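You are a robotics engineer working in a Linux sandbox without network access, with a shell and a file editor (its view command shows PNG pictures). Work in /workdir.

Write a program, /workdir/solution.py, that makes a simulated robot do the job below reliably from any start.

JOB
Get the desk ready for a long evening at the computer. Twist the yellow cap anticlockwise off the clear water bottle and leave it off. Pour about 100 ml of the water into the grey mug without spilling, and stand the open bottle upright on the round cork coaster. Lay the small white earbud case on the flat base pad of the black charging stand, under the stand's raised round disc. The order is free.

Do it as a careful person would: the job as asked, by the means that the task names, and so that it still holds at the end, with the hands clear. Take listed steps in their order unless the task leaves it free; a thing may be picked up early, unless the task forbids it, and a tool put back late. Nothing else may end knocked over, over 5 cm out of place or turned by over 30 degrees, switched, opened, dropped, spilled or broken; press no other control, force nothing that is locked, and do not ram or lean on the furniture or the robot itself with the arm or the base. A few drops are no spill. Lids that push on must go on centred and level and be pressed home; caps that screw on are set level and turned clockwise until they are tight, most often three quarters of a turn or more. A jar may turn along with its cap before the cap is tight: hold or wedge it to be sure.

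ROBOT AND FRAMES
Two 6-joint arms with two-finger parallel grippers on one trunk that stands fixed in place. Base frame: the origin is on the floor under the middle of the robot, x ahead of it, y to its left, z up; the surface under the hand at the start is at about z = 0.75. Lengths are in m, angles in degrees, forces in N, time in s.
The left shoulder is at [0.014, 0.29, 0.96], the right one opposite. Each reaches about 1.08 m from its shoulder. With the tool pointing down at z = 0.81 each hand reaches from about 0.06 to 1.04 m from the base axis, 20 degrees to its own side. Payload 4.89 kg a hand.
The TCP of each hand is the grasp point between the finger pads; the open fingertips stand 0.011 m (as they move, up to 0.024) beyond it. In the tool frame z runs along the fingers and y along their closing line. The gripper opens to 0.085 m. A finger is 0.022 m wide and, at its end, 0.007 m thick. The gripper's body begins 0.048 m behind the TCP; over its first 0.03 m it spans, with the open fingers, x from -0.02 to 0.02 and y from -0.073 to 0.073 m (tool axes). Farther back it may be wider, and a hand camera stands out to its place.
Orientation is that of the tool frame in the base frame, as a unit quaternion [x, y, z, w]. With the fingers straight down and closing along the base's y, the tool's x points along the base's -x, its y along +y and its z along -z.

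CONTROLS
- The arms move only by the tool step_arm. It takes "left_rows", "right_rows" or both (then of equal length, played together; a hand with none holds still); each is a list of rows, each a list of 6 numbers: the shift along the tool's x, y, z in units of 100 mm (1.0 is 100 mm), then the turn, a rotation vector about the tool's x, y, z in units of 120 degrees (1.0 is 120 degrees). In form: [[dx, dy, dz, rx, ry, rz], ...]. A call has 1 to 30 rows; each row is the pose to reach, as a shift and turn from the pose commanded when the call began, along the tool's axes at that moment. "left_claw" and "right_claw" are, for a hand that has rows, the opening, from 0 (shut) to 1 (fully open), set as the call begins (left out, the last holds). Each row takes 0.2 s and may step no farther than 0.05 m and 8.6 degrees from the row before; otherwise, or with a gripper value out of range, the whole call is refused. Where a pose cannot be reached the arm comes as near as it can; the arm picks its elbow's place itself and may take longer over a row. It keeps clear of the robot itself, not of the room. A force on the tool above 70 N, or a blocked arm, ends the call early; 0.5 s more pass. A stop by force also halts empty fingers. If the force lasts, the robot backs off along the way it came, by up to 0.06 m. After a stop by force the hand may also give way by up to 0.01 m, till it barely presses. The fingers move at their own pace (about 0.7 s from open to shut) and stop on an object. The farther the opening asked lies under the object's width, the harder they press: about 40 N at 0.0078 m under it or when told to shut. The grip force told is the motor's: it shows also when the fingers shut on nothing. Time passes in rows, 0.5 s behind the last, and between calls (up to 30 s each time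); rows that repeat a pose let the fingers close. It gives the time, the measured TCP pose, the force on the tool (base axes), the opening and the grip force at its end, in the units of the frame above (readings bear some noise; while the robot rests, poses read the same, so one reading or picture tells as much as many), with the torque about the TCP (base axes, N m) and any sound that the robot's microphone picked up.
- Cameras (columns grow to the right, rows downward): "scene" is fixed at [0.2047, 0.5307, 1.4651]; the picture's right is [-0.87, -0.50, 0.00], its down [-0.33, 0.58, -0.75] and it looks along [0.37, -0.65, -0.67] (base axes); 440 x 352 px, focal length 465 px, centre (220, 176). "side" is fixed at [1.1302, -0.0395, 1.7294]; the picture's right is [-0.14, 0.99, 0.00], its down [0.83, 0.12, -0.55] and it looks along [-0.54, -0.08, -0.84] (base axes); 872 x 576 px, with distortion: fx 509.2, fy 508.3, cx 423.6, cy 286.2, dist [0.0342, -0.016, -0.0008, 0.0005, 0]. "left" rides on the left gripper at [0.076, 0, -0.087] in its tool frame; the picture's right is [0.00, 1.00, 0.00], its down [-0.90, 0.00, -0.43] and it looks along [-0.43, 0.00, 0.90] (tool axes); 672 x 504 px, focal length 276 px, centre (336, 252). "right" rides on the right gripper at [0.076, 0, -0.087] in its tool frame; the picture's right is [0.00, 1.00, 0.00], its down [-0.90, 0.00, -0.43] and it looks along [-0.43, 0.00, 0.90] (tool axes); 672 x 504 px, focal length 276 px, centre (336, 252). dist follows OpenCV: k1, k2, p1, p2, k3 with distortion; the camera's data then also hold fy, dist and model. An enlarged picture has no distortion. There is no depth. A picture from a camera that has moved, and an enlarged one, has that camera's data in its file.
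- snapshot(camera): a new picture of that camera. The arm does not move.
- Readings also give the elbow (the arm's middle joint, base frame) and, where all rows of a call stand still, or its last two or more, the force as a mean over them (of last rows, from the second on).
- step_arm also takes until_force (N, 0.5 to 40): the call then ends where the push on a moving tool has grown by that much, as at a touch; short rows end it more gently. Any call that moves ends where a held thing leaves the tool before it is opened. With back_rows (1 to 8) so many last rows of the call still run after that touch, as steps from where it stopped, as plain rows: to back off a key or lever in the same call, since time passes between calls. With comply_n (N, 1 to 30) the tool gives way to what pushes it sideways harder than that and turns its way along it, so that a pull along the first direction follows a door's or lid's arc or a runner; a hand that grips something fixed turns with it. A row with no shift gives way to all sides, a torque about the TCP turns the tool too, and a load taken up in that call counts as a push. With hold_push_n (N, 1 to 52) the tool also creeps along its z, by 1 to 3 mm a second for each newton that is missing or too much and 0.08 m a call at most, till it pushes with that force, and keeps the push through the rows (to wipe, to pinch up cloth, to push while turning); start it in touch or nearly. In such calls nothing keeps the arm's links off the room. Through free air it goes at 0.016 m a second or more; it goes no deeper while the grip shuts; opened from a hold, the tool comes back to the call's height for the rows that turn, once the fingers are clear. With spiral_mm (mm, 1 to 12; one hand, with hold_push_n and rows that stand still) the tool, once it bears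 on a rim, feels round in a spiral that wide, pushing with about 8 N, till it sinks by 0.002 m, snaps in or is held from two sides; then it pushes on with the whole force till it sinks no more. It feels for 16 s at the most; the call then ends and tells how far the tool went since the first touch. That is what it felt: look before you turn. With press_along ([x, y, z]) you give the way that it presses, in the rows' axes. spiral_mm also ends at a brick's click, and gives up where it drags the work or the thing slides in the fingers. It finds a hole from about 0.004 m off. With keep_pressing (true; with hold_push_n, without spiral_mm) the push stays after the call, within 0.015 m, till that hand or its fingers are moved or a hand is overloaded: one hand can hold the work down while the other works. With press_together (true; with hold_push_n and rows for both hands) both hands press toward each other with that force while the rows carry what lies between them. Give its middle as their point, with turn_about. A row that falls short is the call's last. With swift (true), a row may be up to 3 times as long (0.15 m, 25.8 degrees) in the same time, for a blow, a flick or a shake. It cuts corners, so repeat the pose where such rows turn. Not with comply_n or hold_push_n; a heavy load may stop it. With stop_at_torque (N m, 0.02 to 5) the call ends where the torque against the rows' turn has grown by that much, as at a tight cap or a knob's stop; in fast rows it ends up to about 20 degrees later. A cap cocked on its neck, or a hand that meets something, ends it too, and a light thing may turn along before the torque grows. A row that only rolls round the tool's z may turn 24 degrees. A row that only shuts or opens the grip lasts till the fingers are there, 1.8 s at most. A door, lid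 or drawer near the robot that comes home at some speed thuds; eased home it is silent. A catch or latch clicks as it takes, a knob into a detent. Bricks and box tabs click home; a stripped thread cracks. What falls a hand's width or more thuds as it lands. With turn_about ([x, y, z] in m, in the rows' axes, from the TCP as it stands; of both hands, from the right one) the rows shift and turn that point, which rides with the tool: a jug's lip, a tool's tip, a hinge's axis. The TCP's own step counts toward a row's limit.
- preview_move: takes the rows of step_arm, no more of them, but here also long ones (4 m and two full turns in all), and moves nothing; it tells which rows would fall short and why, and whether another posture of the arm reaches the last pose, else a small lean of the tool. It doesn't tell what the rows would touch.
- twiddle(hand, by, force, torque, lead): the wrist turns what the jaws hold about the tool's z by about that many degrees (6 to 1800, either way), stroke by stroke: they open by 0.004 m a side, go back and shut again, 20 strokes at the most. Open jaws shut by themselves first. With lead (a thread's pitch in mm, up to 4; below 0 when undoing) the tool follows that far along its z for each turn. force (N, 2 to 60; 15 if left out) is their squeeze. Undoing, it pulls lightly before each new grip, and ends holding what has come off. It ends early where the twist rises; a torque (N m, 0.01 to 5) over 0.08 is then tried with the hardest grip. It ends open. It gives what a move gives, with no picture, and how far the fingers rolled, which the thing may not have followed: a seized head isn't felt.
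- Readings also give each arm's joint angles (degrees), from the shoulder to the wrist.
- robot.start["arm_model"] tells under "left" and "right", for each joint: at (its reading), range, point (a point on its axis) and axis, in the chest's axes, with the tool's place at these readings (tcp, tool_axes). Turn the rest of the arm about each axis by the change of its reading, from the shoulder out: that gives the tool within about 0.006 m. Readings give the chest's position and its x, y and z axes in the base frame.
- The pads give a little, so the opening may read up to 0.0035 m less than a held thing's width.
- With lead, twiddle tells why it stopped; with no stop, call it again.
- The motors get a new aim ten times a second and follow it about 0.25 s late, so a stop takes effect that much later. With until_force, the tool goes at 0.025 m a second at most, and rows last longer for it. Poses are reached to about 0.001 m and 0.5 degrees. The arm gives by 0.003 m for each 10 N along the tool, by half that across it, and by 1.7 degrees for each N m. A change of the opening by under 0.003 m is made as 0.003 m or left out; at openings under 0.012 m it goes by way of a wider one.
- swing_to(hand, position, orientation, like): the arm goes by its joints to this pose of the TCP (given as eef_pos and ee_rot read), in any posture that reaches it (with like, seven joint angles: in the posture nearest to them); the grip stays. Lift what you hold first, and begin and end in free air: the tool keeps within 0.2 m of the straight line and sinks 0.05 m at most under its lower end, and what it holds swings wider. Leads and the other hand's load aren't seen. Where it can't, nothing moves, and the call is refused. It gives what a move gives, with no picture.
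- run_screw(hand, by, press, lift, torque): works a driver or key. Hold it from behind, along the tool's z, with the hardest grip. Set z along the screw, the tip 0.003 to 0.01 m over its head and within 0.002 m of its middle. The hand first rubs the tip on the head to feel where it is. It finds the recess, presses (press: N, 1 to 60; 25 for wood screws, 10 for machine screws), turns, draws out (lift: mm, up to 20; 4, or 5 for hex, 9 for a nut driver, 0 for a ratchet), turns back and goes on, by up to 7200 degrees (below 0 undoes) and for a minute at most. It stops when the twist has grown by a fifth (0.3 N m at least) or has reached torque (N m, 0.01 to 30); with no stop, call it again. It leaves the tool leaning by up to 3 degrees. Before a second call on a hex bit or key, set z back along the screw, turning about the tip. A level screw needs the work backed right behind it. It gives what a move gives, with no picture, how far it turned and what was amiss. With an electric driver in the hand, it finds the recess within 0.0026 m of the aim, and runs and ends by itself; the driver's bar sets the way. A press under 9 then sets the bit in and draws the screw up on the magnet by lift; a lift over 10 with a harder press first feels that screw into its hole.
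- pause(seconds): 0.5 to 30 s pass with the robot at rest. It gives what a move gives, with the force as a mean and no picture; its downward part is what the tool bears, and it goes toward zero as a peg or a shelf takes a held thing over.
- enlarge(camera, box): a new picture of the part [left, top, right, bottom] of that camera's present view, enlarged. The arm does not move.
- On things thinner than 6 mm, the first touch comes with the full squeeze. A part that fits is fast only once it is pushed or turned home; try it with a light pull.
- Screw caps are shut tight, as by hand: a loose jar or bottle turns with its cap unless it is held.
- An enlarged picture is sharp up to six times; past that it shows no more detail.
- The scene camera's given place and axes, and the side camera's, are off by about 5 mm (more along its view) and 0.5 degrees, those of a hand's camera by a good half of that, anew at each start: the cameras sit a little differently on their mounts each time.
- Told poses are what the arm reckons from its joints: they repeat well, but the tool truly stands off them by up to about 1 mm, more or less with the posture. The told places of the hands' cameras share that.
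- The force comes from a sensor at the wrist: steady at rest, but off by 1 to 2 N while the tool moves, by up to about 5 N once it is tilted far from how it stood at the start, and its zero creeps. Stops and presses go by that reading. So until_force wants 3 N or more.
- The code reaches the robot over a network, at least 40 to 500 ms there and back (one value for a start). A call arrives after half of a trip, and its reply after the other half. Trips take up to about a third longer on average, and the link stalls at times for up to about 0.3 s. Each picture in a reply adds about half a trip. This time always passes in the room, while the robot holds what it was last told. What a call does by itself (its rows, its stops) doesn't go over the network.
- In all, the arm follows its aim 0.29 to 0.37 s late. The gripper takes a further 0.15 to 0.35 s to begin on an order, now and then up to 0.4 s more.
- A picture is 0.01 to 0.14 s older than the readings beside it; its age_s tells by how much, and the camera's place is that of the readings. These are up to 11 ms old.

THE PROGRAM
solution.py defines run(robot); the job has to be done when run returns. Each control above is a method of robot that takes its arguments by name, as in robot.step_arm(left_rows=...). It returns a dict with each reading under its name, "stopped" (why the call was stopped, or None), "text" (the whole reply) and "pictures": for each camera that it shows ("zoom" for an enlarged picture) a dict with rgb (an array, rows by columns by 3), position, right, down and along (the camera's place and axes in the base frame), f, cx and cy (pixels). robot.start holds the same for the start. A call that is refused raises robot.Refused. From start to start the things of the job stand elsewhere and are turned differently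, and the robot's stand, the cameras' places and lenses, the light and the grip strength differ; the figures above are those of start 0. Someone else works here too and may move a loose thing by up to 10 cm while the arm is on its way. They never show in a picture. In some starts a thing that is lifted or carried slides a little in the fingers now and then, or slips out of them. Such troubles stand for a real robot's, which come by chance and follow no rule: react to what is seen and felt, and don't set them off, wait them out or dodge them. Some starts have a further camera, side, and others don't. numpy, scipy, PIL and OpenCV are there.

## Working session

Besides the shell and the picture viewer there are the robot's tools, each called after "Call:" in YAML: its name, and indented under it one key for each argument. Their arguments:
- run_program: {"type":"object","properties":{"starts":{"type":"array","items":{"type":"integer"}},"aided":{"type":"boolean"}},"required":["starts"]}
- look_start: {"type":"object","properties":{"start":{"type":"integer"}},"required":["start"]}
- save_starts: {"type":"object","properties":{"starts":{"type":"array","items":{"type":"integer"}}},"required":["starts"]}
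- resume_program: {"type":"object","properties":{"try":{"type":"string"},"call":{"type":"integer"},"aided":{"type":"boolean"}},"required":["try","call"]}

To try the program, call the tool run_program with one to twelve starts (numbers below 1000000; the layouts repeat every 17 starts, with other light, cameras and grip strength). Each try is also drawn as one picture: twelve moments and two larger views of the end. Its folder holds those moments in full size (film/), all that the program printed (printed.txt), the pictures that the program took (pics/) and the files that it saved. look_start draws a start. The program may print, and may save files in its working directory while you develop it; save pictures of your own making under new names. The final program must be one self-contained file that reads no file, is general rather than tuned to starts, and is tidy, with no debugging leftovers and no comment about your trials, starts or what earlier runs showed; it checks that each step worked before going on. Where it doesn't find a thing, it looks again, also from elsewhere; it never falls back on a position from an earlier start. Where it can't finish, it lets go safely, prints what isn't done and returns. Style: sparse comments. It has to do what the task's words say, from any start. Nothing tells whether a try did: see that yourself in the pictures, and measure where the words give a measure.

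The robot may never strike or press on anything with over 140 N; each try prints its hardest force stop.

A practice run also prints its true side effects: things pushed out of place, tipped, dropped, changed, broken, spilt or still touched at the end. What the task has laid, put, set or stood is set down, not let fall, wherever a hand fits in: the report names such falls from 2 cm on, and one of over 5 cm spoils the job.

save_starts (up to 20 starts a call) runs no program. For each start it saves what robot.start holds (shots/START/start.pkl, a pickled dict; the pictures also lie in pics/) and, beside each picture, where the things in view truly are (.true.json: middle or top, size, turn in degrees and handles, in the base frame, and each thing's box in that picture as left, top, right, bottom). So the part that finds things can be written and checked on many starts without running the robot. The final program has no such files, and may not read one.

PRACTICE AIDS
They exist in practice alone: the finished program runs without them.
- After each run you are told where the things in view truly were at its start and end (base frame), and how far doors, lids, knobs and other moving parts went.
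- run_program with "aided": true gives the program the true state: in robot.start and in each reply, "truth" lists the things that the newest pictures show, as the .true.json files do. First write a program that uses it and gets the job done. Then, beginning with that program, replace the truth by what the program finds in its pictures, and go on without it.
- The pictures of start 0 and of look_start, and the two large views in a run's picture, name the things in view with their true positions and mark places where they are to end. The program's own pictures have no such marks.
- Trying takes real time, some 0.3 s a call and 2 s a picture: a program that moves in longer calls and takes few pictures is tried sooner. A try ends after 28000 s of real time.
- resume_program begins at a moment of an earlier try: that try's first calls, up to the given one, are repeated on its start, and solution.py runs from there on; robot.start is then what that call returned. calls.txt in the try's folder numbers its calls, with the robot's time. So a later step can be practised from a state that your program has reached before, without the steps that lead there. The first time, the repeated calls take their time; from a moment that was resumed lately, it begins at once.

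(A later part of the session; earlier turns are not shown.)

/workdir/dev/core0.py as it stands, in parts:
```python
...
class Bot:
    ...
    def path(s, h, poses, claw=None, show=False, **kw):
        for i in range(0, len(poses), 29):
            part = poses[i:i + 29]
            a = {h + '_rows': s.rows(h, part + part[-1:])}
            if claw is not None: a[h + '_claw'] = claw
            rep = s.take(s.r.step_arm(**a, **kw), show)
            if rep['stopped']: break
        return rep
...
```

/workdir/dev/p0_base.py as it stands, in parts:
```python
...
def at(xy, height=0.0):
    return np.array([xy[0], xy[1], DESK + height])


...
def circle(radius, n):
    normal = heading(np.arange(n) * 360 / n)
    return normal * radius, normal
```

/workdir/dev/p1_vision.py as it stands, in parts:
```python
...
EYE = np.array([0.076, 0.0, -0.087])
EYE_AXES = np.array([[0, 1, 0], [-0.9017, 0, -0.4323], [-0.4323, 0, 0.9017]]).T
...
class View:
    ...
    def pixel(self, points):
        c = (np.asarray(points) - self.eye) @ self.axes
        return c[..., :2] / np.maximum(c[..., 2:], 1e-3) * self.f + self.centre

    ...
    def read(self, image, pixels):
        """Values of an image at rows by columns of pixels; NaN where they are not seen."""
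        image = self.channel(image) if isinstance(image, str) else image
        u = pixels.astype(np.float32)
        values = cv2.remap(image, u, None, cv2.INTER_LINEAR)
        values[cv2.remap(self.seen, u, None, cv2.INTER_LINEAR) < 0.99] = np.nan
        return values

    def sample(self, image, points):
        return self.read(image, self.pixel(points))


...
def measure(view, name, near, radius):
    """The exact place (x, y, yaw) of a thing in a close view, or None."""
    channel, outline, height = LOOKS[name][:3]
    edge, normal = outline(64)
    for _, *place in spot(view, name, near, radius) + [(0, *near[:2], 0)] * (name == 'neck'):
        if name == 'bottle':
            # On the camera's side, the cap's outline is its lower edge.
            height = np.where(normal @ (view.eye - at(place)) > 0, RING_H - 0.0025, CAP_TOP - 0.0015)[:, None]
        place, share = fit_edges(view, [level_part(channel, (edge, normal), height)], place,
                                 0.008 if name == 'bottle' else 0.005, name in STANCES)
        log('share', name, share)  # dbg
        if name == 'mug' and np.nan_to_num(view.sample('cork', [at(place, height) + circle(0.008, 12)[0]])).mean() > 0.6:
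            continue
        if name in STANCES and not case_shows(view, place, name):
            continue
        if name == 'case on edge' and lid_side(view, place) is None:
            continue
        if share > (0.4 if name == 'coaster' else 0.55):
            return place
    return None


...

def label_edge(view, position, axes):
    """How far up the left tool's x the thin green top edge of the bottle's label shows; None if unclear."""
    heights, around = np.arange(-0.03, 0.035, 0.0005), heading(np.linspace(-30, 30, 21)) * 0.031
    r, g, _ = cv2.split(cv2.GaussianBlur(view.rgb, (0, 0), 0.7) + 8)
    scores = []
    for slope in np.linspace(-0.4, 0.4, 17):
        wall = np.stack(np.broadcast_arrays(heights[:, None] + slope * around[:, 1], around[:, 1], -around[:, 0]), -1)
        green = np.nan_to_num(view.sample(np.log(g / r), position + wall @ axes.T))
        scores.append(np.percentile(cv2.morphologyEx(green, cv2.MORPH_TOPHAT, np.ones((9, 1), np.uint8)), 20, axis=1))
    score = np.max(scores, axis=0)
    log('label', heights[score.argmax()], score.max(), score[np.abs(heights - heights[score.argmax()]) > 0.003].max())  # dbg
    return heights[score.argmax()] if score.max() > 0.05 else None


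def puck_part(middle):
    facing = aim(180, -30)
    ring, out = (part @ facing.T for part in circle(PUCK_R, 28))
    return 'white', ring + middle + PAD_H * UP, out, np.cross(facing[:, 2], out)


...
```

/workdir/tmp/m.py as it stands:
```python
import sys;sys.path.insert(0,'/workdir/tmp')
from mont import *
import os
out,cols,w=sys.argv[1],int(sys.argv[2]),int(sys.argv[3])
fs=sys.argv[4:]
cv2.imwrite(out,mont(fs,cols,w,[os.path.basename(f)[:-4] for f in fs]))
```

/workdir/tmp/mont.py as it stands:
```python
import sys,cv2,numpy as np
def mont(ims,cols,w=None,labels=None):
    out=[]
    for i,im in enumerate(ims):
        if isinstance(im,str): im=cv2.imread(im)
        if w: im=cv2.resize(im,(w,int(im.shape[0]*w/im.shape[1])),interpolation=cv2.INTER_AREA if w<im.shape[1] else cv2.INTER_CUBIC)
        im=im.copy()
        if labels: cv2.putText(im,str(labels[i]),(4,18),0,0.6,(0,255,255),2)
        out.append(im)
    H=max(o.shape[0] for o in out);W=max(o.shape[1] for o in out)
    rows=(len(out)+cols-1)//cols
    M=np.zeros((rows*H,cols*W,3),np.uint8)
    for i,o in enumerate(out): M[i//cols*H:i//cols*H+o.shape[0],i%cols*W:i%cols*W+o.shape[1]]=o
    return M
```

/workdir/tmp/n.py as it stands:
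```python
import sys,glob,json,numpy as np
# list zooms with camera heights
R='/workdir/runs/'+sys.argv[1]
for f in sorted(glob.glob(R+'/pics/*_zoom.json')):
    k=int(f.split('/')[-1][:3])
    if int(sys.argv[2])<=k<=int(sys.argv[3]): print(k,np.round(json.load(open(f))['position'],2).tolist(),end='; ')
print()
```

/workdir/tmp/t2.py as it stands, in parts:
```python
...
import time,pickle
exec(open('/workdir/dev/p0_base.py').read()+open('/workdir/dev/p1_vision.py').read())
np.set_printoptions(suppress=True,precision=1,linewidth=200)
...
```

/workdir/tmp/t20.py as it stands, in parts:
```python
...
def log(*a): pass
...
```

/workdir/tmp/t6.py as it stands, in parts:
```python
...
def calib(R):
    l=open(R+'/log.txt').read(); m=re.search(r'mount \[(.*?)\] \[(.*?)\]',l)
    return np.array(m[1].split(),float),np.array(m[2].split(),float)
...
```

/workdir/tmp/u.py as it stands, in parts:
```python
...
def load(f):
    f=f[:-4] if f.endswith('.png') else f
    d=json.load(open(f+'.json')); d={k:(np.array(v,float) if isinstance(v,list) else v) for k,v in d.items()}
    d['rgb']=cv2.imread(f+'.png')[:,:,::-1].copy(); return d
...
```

```bash
cd /workdir && cat tmp/fake.py; cat tmp/extra.py
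```

```text
import sys,os,json,glob,pickle,time,collections
sys.path.insert(0,'/workdir/tmp'); os.chdir('/workdir/tmp')
src=open('/workdir/solution.py').read()
G={}; exec(src,G); globals().update({k:v for k,v in G.items() if not k.startswith('__')})
def layout(n):
    T={}
    for s in (n,n+17):
      for f in glob.glob(f'/workdir/shots/{s}/pics/*.true.json'):
        d=json.load(open(f)); d=d['things'] if isinstance(d,dict) else d
        for t in d: T[t['name']+('_top' if 'top' in t else '')]=t
    m=T['mug']
    return dict(bottle=np.r_[T['water bottle']['centre'][:2],0],mug=np.r_[(np.array(m['centre'])-0.019*heading(m['yaw']))[:2],0],handle=m['yaw'],coaster=np.r_[T['coaster_top']['top'][:2],0],case=np.r_[T['earbud case']['centre'][:2],wrap(T['earbud case']['yaw'],180)],stand=np.r_[T['charging stand base pad_top']['top'][:2],11])
if not os.path.exists('clutter.pkl'):
    import t2
    V,tr,T=t2.getrun('/workdir/runs/009_start34'); d=Desk(); c,fr=clutter_map(V); d.set_clutter(c)
    for n in ('bottle','mug','coaster','case'): d.places[n]=tr[n]; d.claim(n)
    pickle.dump((d.clutter,fr),open('clutter.pkl','wb'))
C0,F0=pickle.load(open('clutter.pkl','rb'))
def clutter_for(L):
    dx,dy=L['stand'][0]-0.947,L['stand'][1]+0.074
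    M=np.float32([[1,0,dy/MAP_STEP],[0,1,dx/MAP_STEP]])
    return cv2.warpAffine(C0.astype(np.uint8),M,C0.shape[::-1],flags=cv2.INTER_NEAREST)>0,F0+dx
def randomlayout(rng):
    L=layout(int(rng.integers(17))); c,fr=clutter_for(L); D=cv2.distanceTransform((~c).astype(np.uint8),cv2.DIST_L2,5)*MAP_STEP
    R=dict(bottle=.035,mug=.05,coaster=.052,case=.038)
    while True:
        N=dict(L); N['handle']=rng.uniform(-180,180)
        for n in R:
            a=rng.uniform(0,360); N[n]=L[n]+rng.uniform(0,0.1)*heading(a)
        N['case'][2]=rng.uniform(-90,90)
        H=at(N['mug'])+0.06*heading(N['handle'])
        if all(on_map(D,N[n][0],N[n][1])>R[n]+0.004 and N[n][0]>fr+R[n]-0.012 for n in R) and all(apart(N[a],N[b])>R[a]+R[b]+0.012 for a in R for b in R if a<b) and all(apart(H,N[n])>R[n]+0.028 for n in R if n!='mug') and apart(N['case'],N['stand'])>0.12: return N
class Refused(Exception): pass
class Fake:
    Refused=Refused
    def __init__(s,L,n=0):
        s.L=L; st=pickle.load(open(f'/workdir/shots/{n}/start.pkl','rb')); s.s={k:v for k,v in st.items() if k!='pictures'}; s.start=dict(st); s.held={}; s.t=0; s.ml=0; s.v=380; s.job=None; s.carry=collections.defaultdict(float)
    def rep(s,**k):
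        for side,arm in (('left',s.job.left),('right',s.job.right)):
            p=np.array(s.s[side+'_eef_pos']); R=Rotation.from_quat(s.s[side+'_ee_rot']).as_matrix()
            r=reach(p*arm.mirror,R*np.outer(arm.mirror,arm.mirror),s.flip if side=='left' else 1)
            if r is not None: q=r[0].tolist(); s.s[side+'_joint angles']=q[:2]+[0]+q[2:]
        return dict(s.s,**dict(dict(stopped=None,text=''),**k))
    flip=1
    def step_arm(s,until_force=None,**k):
        side='left' if 'left_rows' in k else 'right'; rows=np.array(k[side+'_rows']); assert len(rows)<=30
        d=np.diff(np.vstack([np.zeros(6),rows]),axis=0); assert np.linalg.norm(d[:,:3],axis=1).max()<=0.5,'long row'
        Rs=Rotation.from_rotvec(np.vstack([np.zeros(3),rows[:,3:]])*120,degrees=True); assert np.degrees((Rs[:-1].inv()*Rs[1:]).magnitude()).max()<=8.6,'fast turn'
        s.t+=0.2*len(rows)+0.8
        p=np.array(s.s[side+'_eef_pos']); R=Rotation.from_quat(s.s[side+'_ee_rot'])
        if side in s.held: s.carry[s.held[side][0]]=max(s.carry[s.held[side][0]],(p+R.apply(rows[:,:3]/10))[:,2].max())
        p=p+R.apply(rows[-1,:3]/10); R=R*Rs[-1]; stopped=None
        if side in s.held and until_force:
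            n=s.held[side][0]; z={'case':.7755+0.017*(apart(p,s.L['stand'])<0.03),'cap':.776,'bottle':.84+.006*(apart(p,s.L['coaster'])<0.03)}[n]
            if p[2]<z-0.001: p[2]=z; stopped='the force on the tool changed'
        s.s[side+'_eef_pos']=p.tolist(); s.s[side+'_ee_rot']=R.as_quat().tolist(); M=R.as_matrix()
        if side+'_claw' in k:
            w=k[side+'_claw']*0.085
            if w==0 and side not in s.held:
                n='bottle' if side=='left' else 'case'
                if apart(p,s.L[n])<0.01: s.held[side]=(n,s.L[n][2]-bearing(M[:,1]),0.061 if side=='left' else (0.056 if abs(wrap(s.L[n][2]-bearing(M[:,1]),180))<45 else 0.043))
            if side in s.held:
                if w>s.held[side][2]:
                    n,a,_=s.held.pop(side); s.L[n]=np.r_[p[:2],wrap(a+bearing(M[:,1]),180)]
                else: w=s.held[side][2]
            s.s[side+'_width']=w
        if side=='left' and side in s.held:
            s.L['bottle']=np.r_[p[:2],0]
            h=np.interp(np.degrees(np.arccos(np.clip(M[2,0],-1,1))),HOLDS_TILT,HOLDS_ML)
            if h<s.v: s.ml+=s.v-h; s.v=h
        return s.rep(stopped=stopped)
    def pause(s,seconds): s.t+=seconds; return s.rep()
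    def swing_to(s,hand,position,orientation,like): s.s[hand+'_eef_pos']=position; s.s[hand+'_ee_rot']=orientation; s.flip=-1; return s.rep()
    def twiddle(s,**k):
        s.held['right']=('cap',0,0.031); s.s['right_width']=0.031
        s.s['right_ee_rot']=(Rotation.from_quat(s.s['right_ee_rot'])*Rotation.from_rotvec([0,0,-170],degrees=True)).as_quat().tolist()
        return s.rep(text='it has come off')
    def snapshot(s,camera): return {'pictures':{camera:None}}
    def enlarge(s,camera,box): return {'pictures':{'zoom':None}}
def play(L,n=0,verbose=False):
    L={k:np.copy(v) for k,v in L.items()}; r=Fake(L,n); out=[]; lines=[]
    G['log']=lambda *a: lines.append(' '.join(str(x) for x in a))
    G['print']=lambda *a: out.append(' '.join(map(str,a)))
    G['View']=lambda *a: 'view'; G['calibrate']=lambda p: 0; G['desk_tint']=lambda p: 0
    G['clutter_map']=lambda v: clutter_for(L)
    key=lambda n: {'puck':'stand','neck':'bottle','case on edge':'case'}.get(n,n)
    G['candidates']=lambda v,n: [np.r_[L[key(n)],1]]
    G['spot']=lambda v,n,near=None,*a,**k: [np.r_[1,L[key(n)]]]
    G['measure']=lambda v,n,near,radius=0.15,*a,**k: L[key(n)].copy() if n!='case on edge' and key(n) in L and apart(L[key(n)],near)<radius else None
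    G['case_shows']=lambda *a: True; G['lid_is_down']=lambda *a: False; G['label_edge']=lambda *a: 0.02; G['lid_side']=lambda *a: None; G['measure_stand']=lambda *a: L['stand'].copy(); G['water_in']=lambda *a: r.ml; G['handle_bearing']=lambda *a: float(L['handle'])
    for k,v in EXTRA.items(): G[k]=v(L,r)
    class J(Job):
        def __init__(s,robot): super().__init__(robot); robot.job=s
    G['Job']=J
    t=time.time(); G['run'](r)
    if verbose: print('\n'.join(l for l in lines if not l.startswith(('glance','water','weight','stopped'))))
    ok=apart(L['case'],L['stand'])<0.008 and apart(L['bottle'],L['coaster'])<0.005 and 90<r.ml<110
    return ok,f"{'ok ' if ok else 'BAD'} sim {r.t:.0f}s cpu {time.time()-t:.0f}s regrasp {sum('upright' in l for l in lines)} carry { {k:round(float(v)-0.75,2) for k,v in r.carry.items()} } {(out,[l for l in lines if l.startswith('trouble')]) if not ok or any(l.startswith('trouble') for l in lines) else ''}"
EXTRA={}
if os.path.exists('extra.py'): exec(open('extra.py').read())
if __name__=='__main__':
    a=sys.argv[1]
    if a=='all':
        for n in range(int(sys.argv[2]),17,2): print(n,play(layout(n),n)[1],flush=True)
    elif a=='rand':
        bad=0
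        for k in range(int(sys.argv[2]),int(sys.argv[3])):
            L=randomlayout(np.random.default_rng(k)); ok,t=play(L,k%17); bad+=not ok
            if not ok: print(k,t,{n:np.round(v,3).tolist() for n,v in L.items()},flush=True)
        print('bad',bad)
    elif a=='r': k=int(sys.argv[2]); print(play(randomlayout(np.random.default_rng(k)),k%17,True)[1])
    else: print(play(layout(int(a)),int(a),True)[1])
EXTRA['cap_is_on']=lambda L,r: (lambda v,b: 'cap' not in L)
EXTRA['case_at_stand']=lambda L,r: (lambda v,st: L['case'] if apart(L['case'],st)<0.1 else None)
```

```bash
cd /workdir && python3 tmp/n.py 018_start85 200 300; ls runs/018_start85/pics | sed -n 1,400p | grep -v json | tr '\n' ' ' | cut -c1-3000; head -c 900 runs/018_start85/pics/$(ls runs/018_start85/pics | grep left.json | tail -1); sed -n 1,5p runs/018_start85/calls.txt | cut -c1-300; cat tmp/t20.py | head -30
```

```text
203 [0.7, -0.31, 1.1]; 209 [0.7, -0.31, 1.1]; 215 [0.44, -0.1, 1.06]; 228 [0.54, -0.39, 1.13]; 230 [0.48, 0.09, 1.19]; 236 [0.45, 0.05, 1.17]; 238 [0.45, 0.05, 1.17]; 240 [0.45, 0.05, 1.17]; 245 [0.48, 0.08, 1.19]; 248 [0.54, -0.39, 1.13]; 254 [0.7, -0.31, 1.1]; 259 [0.7, -0.31, 1.1]; 263 [0.7, -0.31, 1.1]; 267 [0.7, -0.31, 1.1]; 271 [0.7, -0.31, 1.1]; 275 [0.7, -0.31, 1.1]; 280 [0.7, -0.31, 1.1]; 284 [0.7, -0.31, 1.1]; 288 [0.7, -0.31, 1.1]; 292 [0.7, -0.31, 1.1]; 294 [0.7, -0.31, 1.1]; 300 [0.45, -0.1, 1.06]; 
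000_left.png 000_right.png 000_scene.png 000_side.png 005_right.png 007_right.png 010_right.png 012_right.png 015_right.png 018_zoom.png 020_zoom.png 023_zoom.png 025_zoom.png 035_zoom.png 038_zoom.png 040_zoom.png 043_left.png 046_zoom.png 066_zoom.png 068_zoom.png 075_left.png 076_zoom.png 080_left.png 081_zoom.png 085_left.png 086_zoom.png 090_left.png 091_zoom.png 094_left.png 097_zoom.png 098_left.png 100_left.png 104_zoom.png 115_zoom.png 117_zoom.png 123_zoom.png 125_zoom.png 127_zoom.png 130_left.png 133_zoom.png 135_zoom.png 141_left.png 142_zoom.png 143_left.png 145_left.png 149_zoom.png 159_zoom.png 161_zoom.png 167_zoom.png 169_zoom.png 171_zoom.png 174_left.png 177_zoom.png 179_zoom.png 185_left.png 186_zoom.png 189_left.png 190_zoom.png 194_left.png 195_zoom.png 198_left.png 199_zoom.png 202_left.png 203_zoom.png 206_left.png 209_zoom.png 210_left.png 212_left.png 215_zoom.png 228_zoom.png 230_zoom.png 236_zoom.png 238_zoom.png 240_zoom.png 242_left.png 245_zoom.png 248_zoom.png 253_left.png 254_zoom.png 258_left.png 259_zoom.png 262_left.png 263_zoom.png 266_left.png 267_zoom.png 270_left.png 271_zoom.png 274_left.png 275_zoom.png 279_left.png 280_zoom.png 283_left.png 284_zoom.png 287_left.png 288_zoom.png 291_left.png 292_zoom.png 294_zoom.png 297_left.png 300_zoom.png 310_zoom.png 311_right.png 313_zoom.png 315_zoom.png 317_zoom.png 319_zoom.png 324_zoom.png 326_zoom.png 328_zoom.png 331_left.png 333_left.png 337_zoom.png 347_zoom.png 349_zoom.png 351_zoom.png 353_zoom.png 355_zoom.png 358_zoom.png 360_zoom.png 365_zoom.png 376_zoom.png 378_zoom.png 380_zoom.png 
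{"position": [0.4458, 0.1384, 0.9231], "right": [-0.4266, -0.9044, 0.002], "down": [-0.3919, 0.183, -0.9017], "along": [0.8151, -0.3854, -0.4325], "f": 275.8, "cx": 336.0, "cy": 252.0, "age_s": 0.034}1 1.5 s step_arm
2 4.0 s step_arm
3 5.7 s step_arm
4 5.8 s snapshot
5 8.3 s step_arm
import sys; sys.path.insert(0,'/workdir/tmp')
from t6 import *
import os,warnings; warnings.simplefilter('ignore')
def log(*a): pass
def pad(n):
    for s in (n%17,n%17+17):
      for f in glob.glob(f'/workdir/shots/{s}/pics/*.true.json'):
        d=json.load(open(f)); d=d['things'] if isinstance(d,dict) else d
        for t in d:
            if t['name']=='charging stand base pad' and 'top' in t: return np.r_[t['top'][:2],11]
def standviews():
    if os.path.exists('stand.pkl'): return pickle.load(open('stand.pkl','rb'))
    out=[]
    for R in sorted(glob.glob('/workdir/runs/0*')):
        try: m,t=calib(R)
        except Exception: continue
        P=pad(int(R.split('start')[1]))
        for f in sorted(glob.glob(R+'/pics/*zoom.json')):
            p=json.load(open(f)); 
            for k in ('position','right','down','along'): p[k]=np.array(p[k])
            p['rgb']=np.zeros((1,1,3))
            d=at(P,0.06)-p['position']; sl=np.degrees(np.arccos(-d[2]/np.linalg.norm(d)))
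            if 30<sl<60 and 0.3<np.linalg.norm(d)<0.7 and np.abs(View(p).pixel(at(P,0.06))-[336,252]).max()<200 and p['f']>500: out.append((f[:-5]+'.png',m,t,P))
    pickle.dump(out,open('stand.pkl','wb')); return out
if __name__=='__main__':
    S=standviews(); print(len(S))
    for f,m,t,P in S:
        v=View(load(f),m,t); g=measure_stand(v,P+[0.02,-0.04,0])
        if g is None or apart(g,P)>0.004 or abs(g[2]-11)>2.5: print(f,None if g is None else (g-P)*[1000,1000,1],v.eye.round(2).tolist())
```

```bash
cd /workdir && rm -f tmp/a.png; P=runs/018_start85/pics; python3 tmp/m.py tmp/a.png 4 420 $P/081_zoom.png $P/086_zoom.png $P/091_zoom.png $P/203_zoom.png $P/259_zoom.png $P/263_zoom.png $P/275_zoom.png $P/288_zoom.png $P/075_left.png $P/085_left.png $P/253_left.png $P/283_left.png; cat tmp/t6.py | head -40
```

```text
import sys; sys.path.insert(0,'/workdir/tmp')
from t2 import *
import re
def calib(R):
    l=open(R+'/log.txt').read(); m=re.search(r'mount \[(.*?)\] \[(.*?)\]',l)
    return np.array(m[1].split(),float),np.array(m[2].split(),float)
def mugviews(R):
    m,t=calib(R); l=open(R+'/log.txt').read(); near=np.array(re.findall(r'glance mug \[(.*?)\]',l)[-1].split(),float); out=[]
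    for f in sorted(glob.glob(R+'/pics/*zoom.png')):
        p=load(f); d=at(near,MUG_H)-p['position']; sl=np.degrees(np.arccos(-d[2]/np.linalg.norm(d)))
        if not 25<sl<40 or np.linalg.norm(d)>0.4 or np.abs(View(dict(p,rgb=p['rgb'][:1,:1])).pixel(at(near,MUG_H))-[336,252]).max()>120: continue
        v=View(p,m,t); g=measure(v,'mug',near,0.06)
        if g is not None: out.append((f,v,g))
    return out
def strip(v,g):
    u=v.pixel(at(g,MUG_H)).astype(int); r=int(0.043*v.f/np.linalg.norm(at(g,MUG_H)-v.eye))
    im=cv2.resize(np.clip(v.rgb,0,255).astype(np.uint8)[max(u[1]-r,0):u[1]+r,u[0]-r:u[0]+r,::-1],(360,360))
    h,b=water_wall(v,g); pr=np.nanmedian(b,axis=1)
    pl=np.full((200,360,3),255,np.uint8)
    for z in np.arange(0,0.07,0.01): x=int((z+0.004)/0.079*360); cv2.line(pl,(x,0),(x,200),(200,200,200))
    ok=np.isfinite(pr); pts=np.c_[(h[ok]+0.004)/0.079*360,100-(pr[ok]-np.nanmedian(pr))*600].astype(np.int32); cv2.polylines(pl,[pts],False,(255,0,0))
    cv2.putText(pl,str(water_in(v,g))[:5],(5,20),0,0.7,(0,0,255),2)
    return np.vstack([im,pl])
if __name__=='__main__':
    import warnings; warnings.simplefilter('ignore')
    n=int(sys.argv[1]); rows=[]
    for R in sys.argv[2:]:
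        M=mugviews('/workdir/runs/'+R); rows+=[strip(v,g) for f,v,g in M[-n:]]
    while len(rows)%5: rows.append(rows[0]*0)
    cv2.imwrite('/workdir/tmp/a.png',np.vstack([np.hstack(rows[i:i+5]) for i in range(0,len(rows),5)]))
```

View /workdir/tmp/a.png

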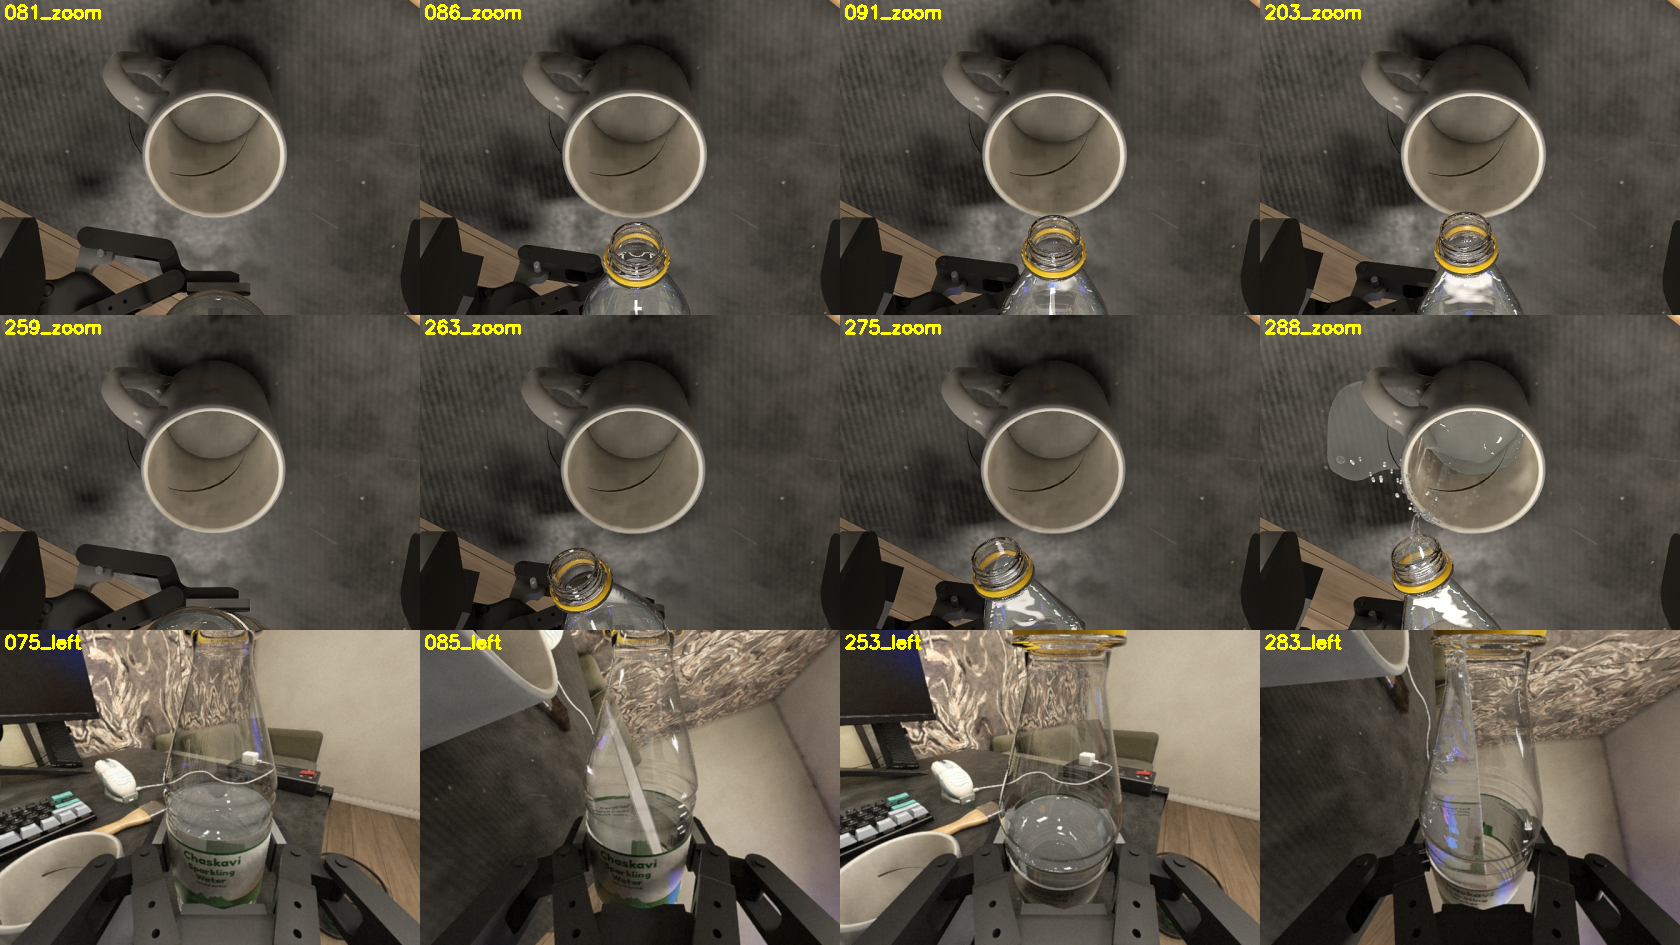

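```bash
cd /workdir && cp -r dev dev_bak4 && head -12 tmp/t2.py && python3 - <<'E'
import re
p='dev/p1_vision.py'; s=open(p).read()
a=s.index('def label_edge'); b=s.index('def puck_part')
s=s[:a]+'''def ring_in_hand(view, position, axes):
    """Where the yellow ring on the bottle's neck is in the left tool's frame; None if it doesn't show."""
    middles = np.array(list(product(np.arange(0.055, 0.13, 0.001), [0], np.arange(-0.06, 0.06, 0.001))))
    across = np.cross(middles, [0, 1, 0]) / np.linalg.norm(middles, axis=1, keepdims=True)
    rim = np.stack([c * across + [0, s, 0] for c, s, _ in circle(1, 24)[0]], 1)
    on, outside, inside = (np.nan_to_num(view.sample('yellow', position + (middles[:, None] + r * rim) @ axes.T))
                           for r in (0.015, 0.023, 0.003))
    score = (on - outside - inside).mean(1)
    log('ring', middles[score.argmax()], score.max())  # dbg
    return middles[score > 0.9 * score.max()].mean(0) if score.max() > 0.25 else None


'''+s[b:]
s=s.replace("""        if name == 'mug' and np.nan_to_num(view.sample('cork', [at(place, height) + circle(0.008, 12)[0]])).mean() > 0.6:
            continue
""","""        if name == 'mug' and np.mean(view.sample('cork', [at(place, height) + circle(0.008, 12)[0]]) > 0.6) > 0.5:
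            continue
""")
open(p,'w').write(s)
E
cat > tmp/t25.py <<'E'
from t20 import *
import t2
S=[]
t2.log=lambda *a: S.append(a)
def pairs(R):
    m,t=calib(R); out=[]
    for f in sorted(glob.glob(R+'/pics/*_left.json')):
        k=int(f.split('/')[-1].split('_')[0]); z=R+'/pics/%03d_zoom.png'%(k+1)
        if not os.path.exists(z): continue
        p=json.load(open(f)); A=np.column_stack([p[q] for q in ('right','down','along')])@EYE_AXES.T
        tilt=np.degrees(np.arccos(A[2,0]))
        if tilt>50: out.append((z,m,t,np.array(p['position'])-A@EYE,A,tilt))
    return out
if __name__=='__main__':
  for R in sorted(sum([glob.glob('/workdir/runs/'+a) for a in sys.argv[1:]],[])):
    o=[]
    for z,m,t,P,A,tilt in pairs(R):
        v=View(load(z),m,t); r=ring_in_hand(v,P,A); u=v.pixel(P+A@[0.1105,0,0])
        o.append('%s/%d:%s s%.2f%s'%(z[-12:-9],tilt,None if r is None else '%d,%d'%(round(r[0]*1000-110.5),round(r[2]*1000)),S[-1][2],'' if u[1]<450 else '!'))
    print(R[14:],' '.join(o),flush=True)
E
cd tmp && time python3 t25.py '017_*' '018_*'
```

```text
import sys; sys.path.insert(0,'/workdir/tmp')
from u import load, mont, glob, json
import time,pickle
exec(open('/workdir/dev/p0_base.py').read()+open('/workdir/dev/p1_vision.py').read())
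np.set_printoptions(suppress=True,precision=1,linewidth=200)
def getrun(R):
    import os
    T=json.load(open(R+'/truth.json'))
    pics=[load(f) for f in sorted(glob.glob(R+'/pics/*_right.png'))]
    c=R+'/cal.pkl'
    if not os.path.exists(c): pickle.dump((calibrate(pics),desk_tint(pics)),open(c,'wb'))
    m,tint=pickle.load(open(c,'rb'))
017_start68 087/70:-3,0 s0.62 092/75:-5,0 s0.69 096/77:-4,0 s0.68 101/80:-4,0 s0.65 105/82:-4,0 s0.68 110/83:-4,0 s0.65 114/84:-4,0 s0.64 119/84:-3,0 s0.62
017_start69 087/70:-1,2 s0.59 091/75:-2,1 s0.62 096/77:-3,1 s0.68 100/79:-2,2 s0.64 105/82:-2,2 s0.60 109/83:-2,2 s0.62 114/83:-2,2 s0.63
017_start70 087/70:0,1 s0.56 092/75:-1,1 s0.60 096/77:-1,2 s0.62 101/79:-1,2 s0.65 105/81:-1,2 s0.59 110/83:-1,2 s0.55 114/85:-1,2 s0.57 119/86:-1,2 s0.57
017_start71 087/70:-4,-1 s0.59 091/75:-4,-1 s0.66 096/78:-4,-1 s0.60 101/80:-3,-1 s0.57 105/82:-3,-1 s0.57 110/83:-3,-1 s0.61
017_start72 086/70:1,1 s0.60 090/75:-1,1 s0.63 095/78:-1,1 s0.73 099/80:-1,1 s0.67 104/81:-1,1 s0.69 108/83:-1,1 s0.71 113/85:-1,1 s0.64 117/87:-1,1 s0.64 122/88:-1,1 s0.65 126/88:-1,1 s0.69
017_start73 087/74:-4,0 s0.77 091/79:-4,0 s0.77 096/82:-4,0 s0.79 101/83:-4,0 s0.79
017_start74 087/74:-1,3 s0.70 091/79:-1,2 s0.80 096/82:-1,3 s0.73 100/85:-1,3 s0.71 105/85:-1,2 s0.71
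017_start75 086/70:-3,2 s0.55 091/75:-3,2 s0.57 095/78:-3,2 s0.56 100/79:-3,2 s0.55 104/82:-3,2 s0.55 109/83:-3,2 s0.58
017_start76 086/74:-3,1 s0.77 090/79:-3,1 s0.86 095/82:-3,1 s0.85 099/85:-2,1 s0.80 104/85:-2,2 s0.80 108/86:-3,1 s0.83
017_start77 093/74:-4,3 s0.74 097/79:-3,3 s0.75 102/82:-3,2 s0.77 106/83:-3,2 s0.78
018_start78 088/70:-7,2 s0.67 093/75:-7,2 s0.75 097/77:-7,2 s0.71 102/79:-6,2 s0.65 106/81:-6,2 s0.67 111/83:-6,3 s0.65 115/84:-6,3 s0.64
018_start79 085/70:-2,0 s0.59 090/74:-4,0 s0.65 095/78:-4,0 s0.71 099/80:-3,0 s0.70 104/82:-3,1 s0.70 108/83:-4,0 s0.64 113/84:-3,0 s0.65 117/87:-4,0 s0.62 122/88:-4,0 s0.63
018_start80 141/70:1,-1 s0.60 145/75:-1,-1 s0.67 150/78:-1,0 s0.71 154/80:-1,0 s0.71 158/81:-1,0 s0.67 163/84:-1,0 s0.61 167/85:-1,-1 s0.61
018_start81 086/70:2,-1 s0.60 090/75:1,-1 s0.62 095/78:0,0 s0.66 099/80:0,-1 s0.70 104/82:0,-1 s0.67 108/83:0,-1 s0.65 113/86:0,0 s0.63 117/87:0,0 s0.63 122/87:0,-1 s0.69
018_start82 090/77:-2,1 s0.86 095/81:-1,1 s0.79 099/84:-1,2 s0.75 104/84:-1,1 s0.77 108/85:-1,1 s0.75
018_start83 
018_start84 189/70:-13,-9 s0.57 193/75:-13,-9 s0.56 198/78:-15,-8 s0.64 202/81:-15,-8 s0.66 206/83:-15,-8 s0.63 210/86:-14,-8 s0.59
018_start85 086/70:-4,0 s0.60 091/75:-7,0 s0.67 195/70:-3,1 s0.60 199/75:-5,1 s0.69 203/78:-8,-4 s0.72 263/70:-17,-27 s0.66 267/75:-16,-27 s0.68 271/78:-16,-27 s0.71 275/80:-16,-27 s0.70 280/82:-15,-27 s0.64 284/84:-15,-27 s0.59 288/86:-15,-27 s0.61 292/86:-15,-27 s0.62
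018_start86 086/74:-5,1 s0.65 091/79:-5,1 s0.73 095/81:-4,1 s0.66 100/84:-4,1 s0.63 104/86:-4,1 s0.64 109/86:-4,1 s0.64
018_start87 087/70:-4,2 s0.57 092/75:-5,2 s0.64 096/78:-5,2 s0.68 101/80:-5,2 s0.65 105/81:-5,2 s0.65 110/83:-4,2 s0.57 114/86:-4,2 s0.57 119/87:-4,2 s0.55 123/87:-4,2 s0.58
018_start88 086/70:0,0 s0.58 091/75:0,0 s0.57 095/77:0,0 s0.57 100/79:-1,0 s0.65 104/81:-1,0 s0.65 109/83:-1,0 s0.57 113/86:0,0 s0.56 118/87:0,0 s0.56 122/87:0,0 s0.56
018_start94 085/74:-1,1 s0.71 089/79:0,1 s0.85 094/83:-1,1 s0.79 098/85:0,1 s0.72 103/87:0,1 s0.73 107/87:0,1 s0.74
real	0m10.675s
user	0m9.654s
sys	0m1.338s
```

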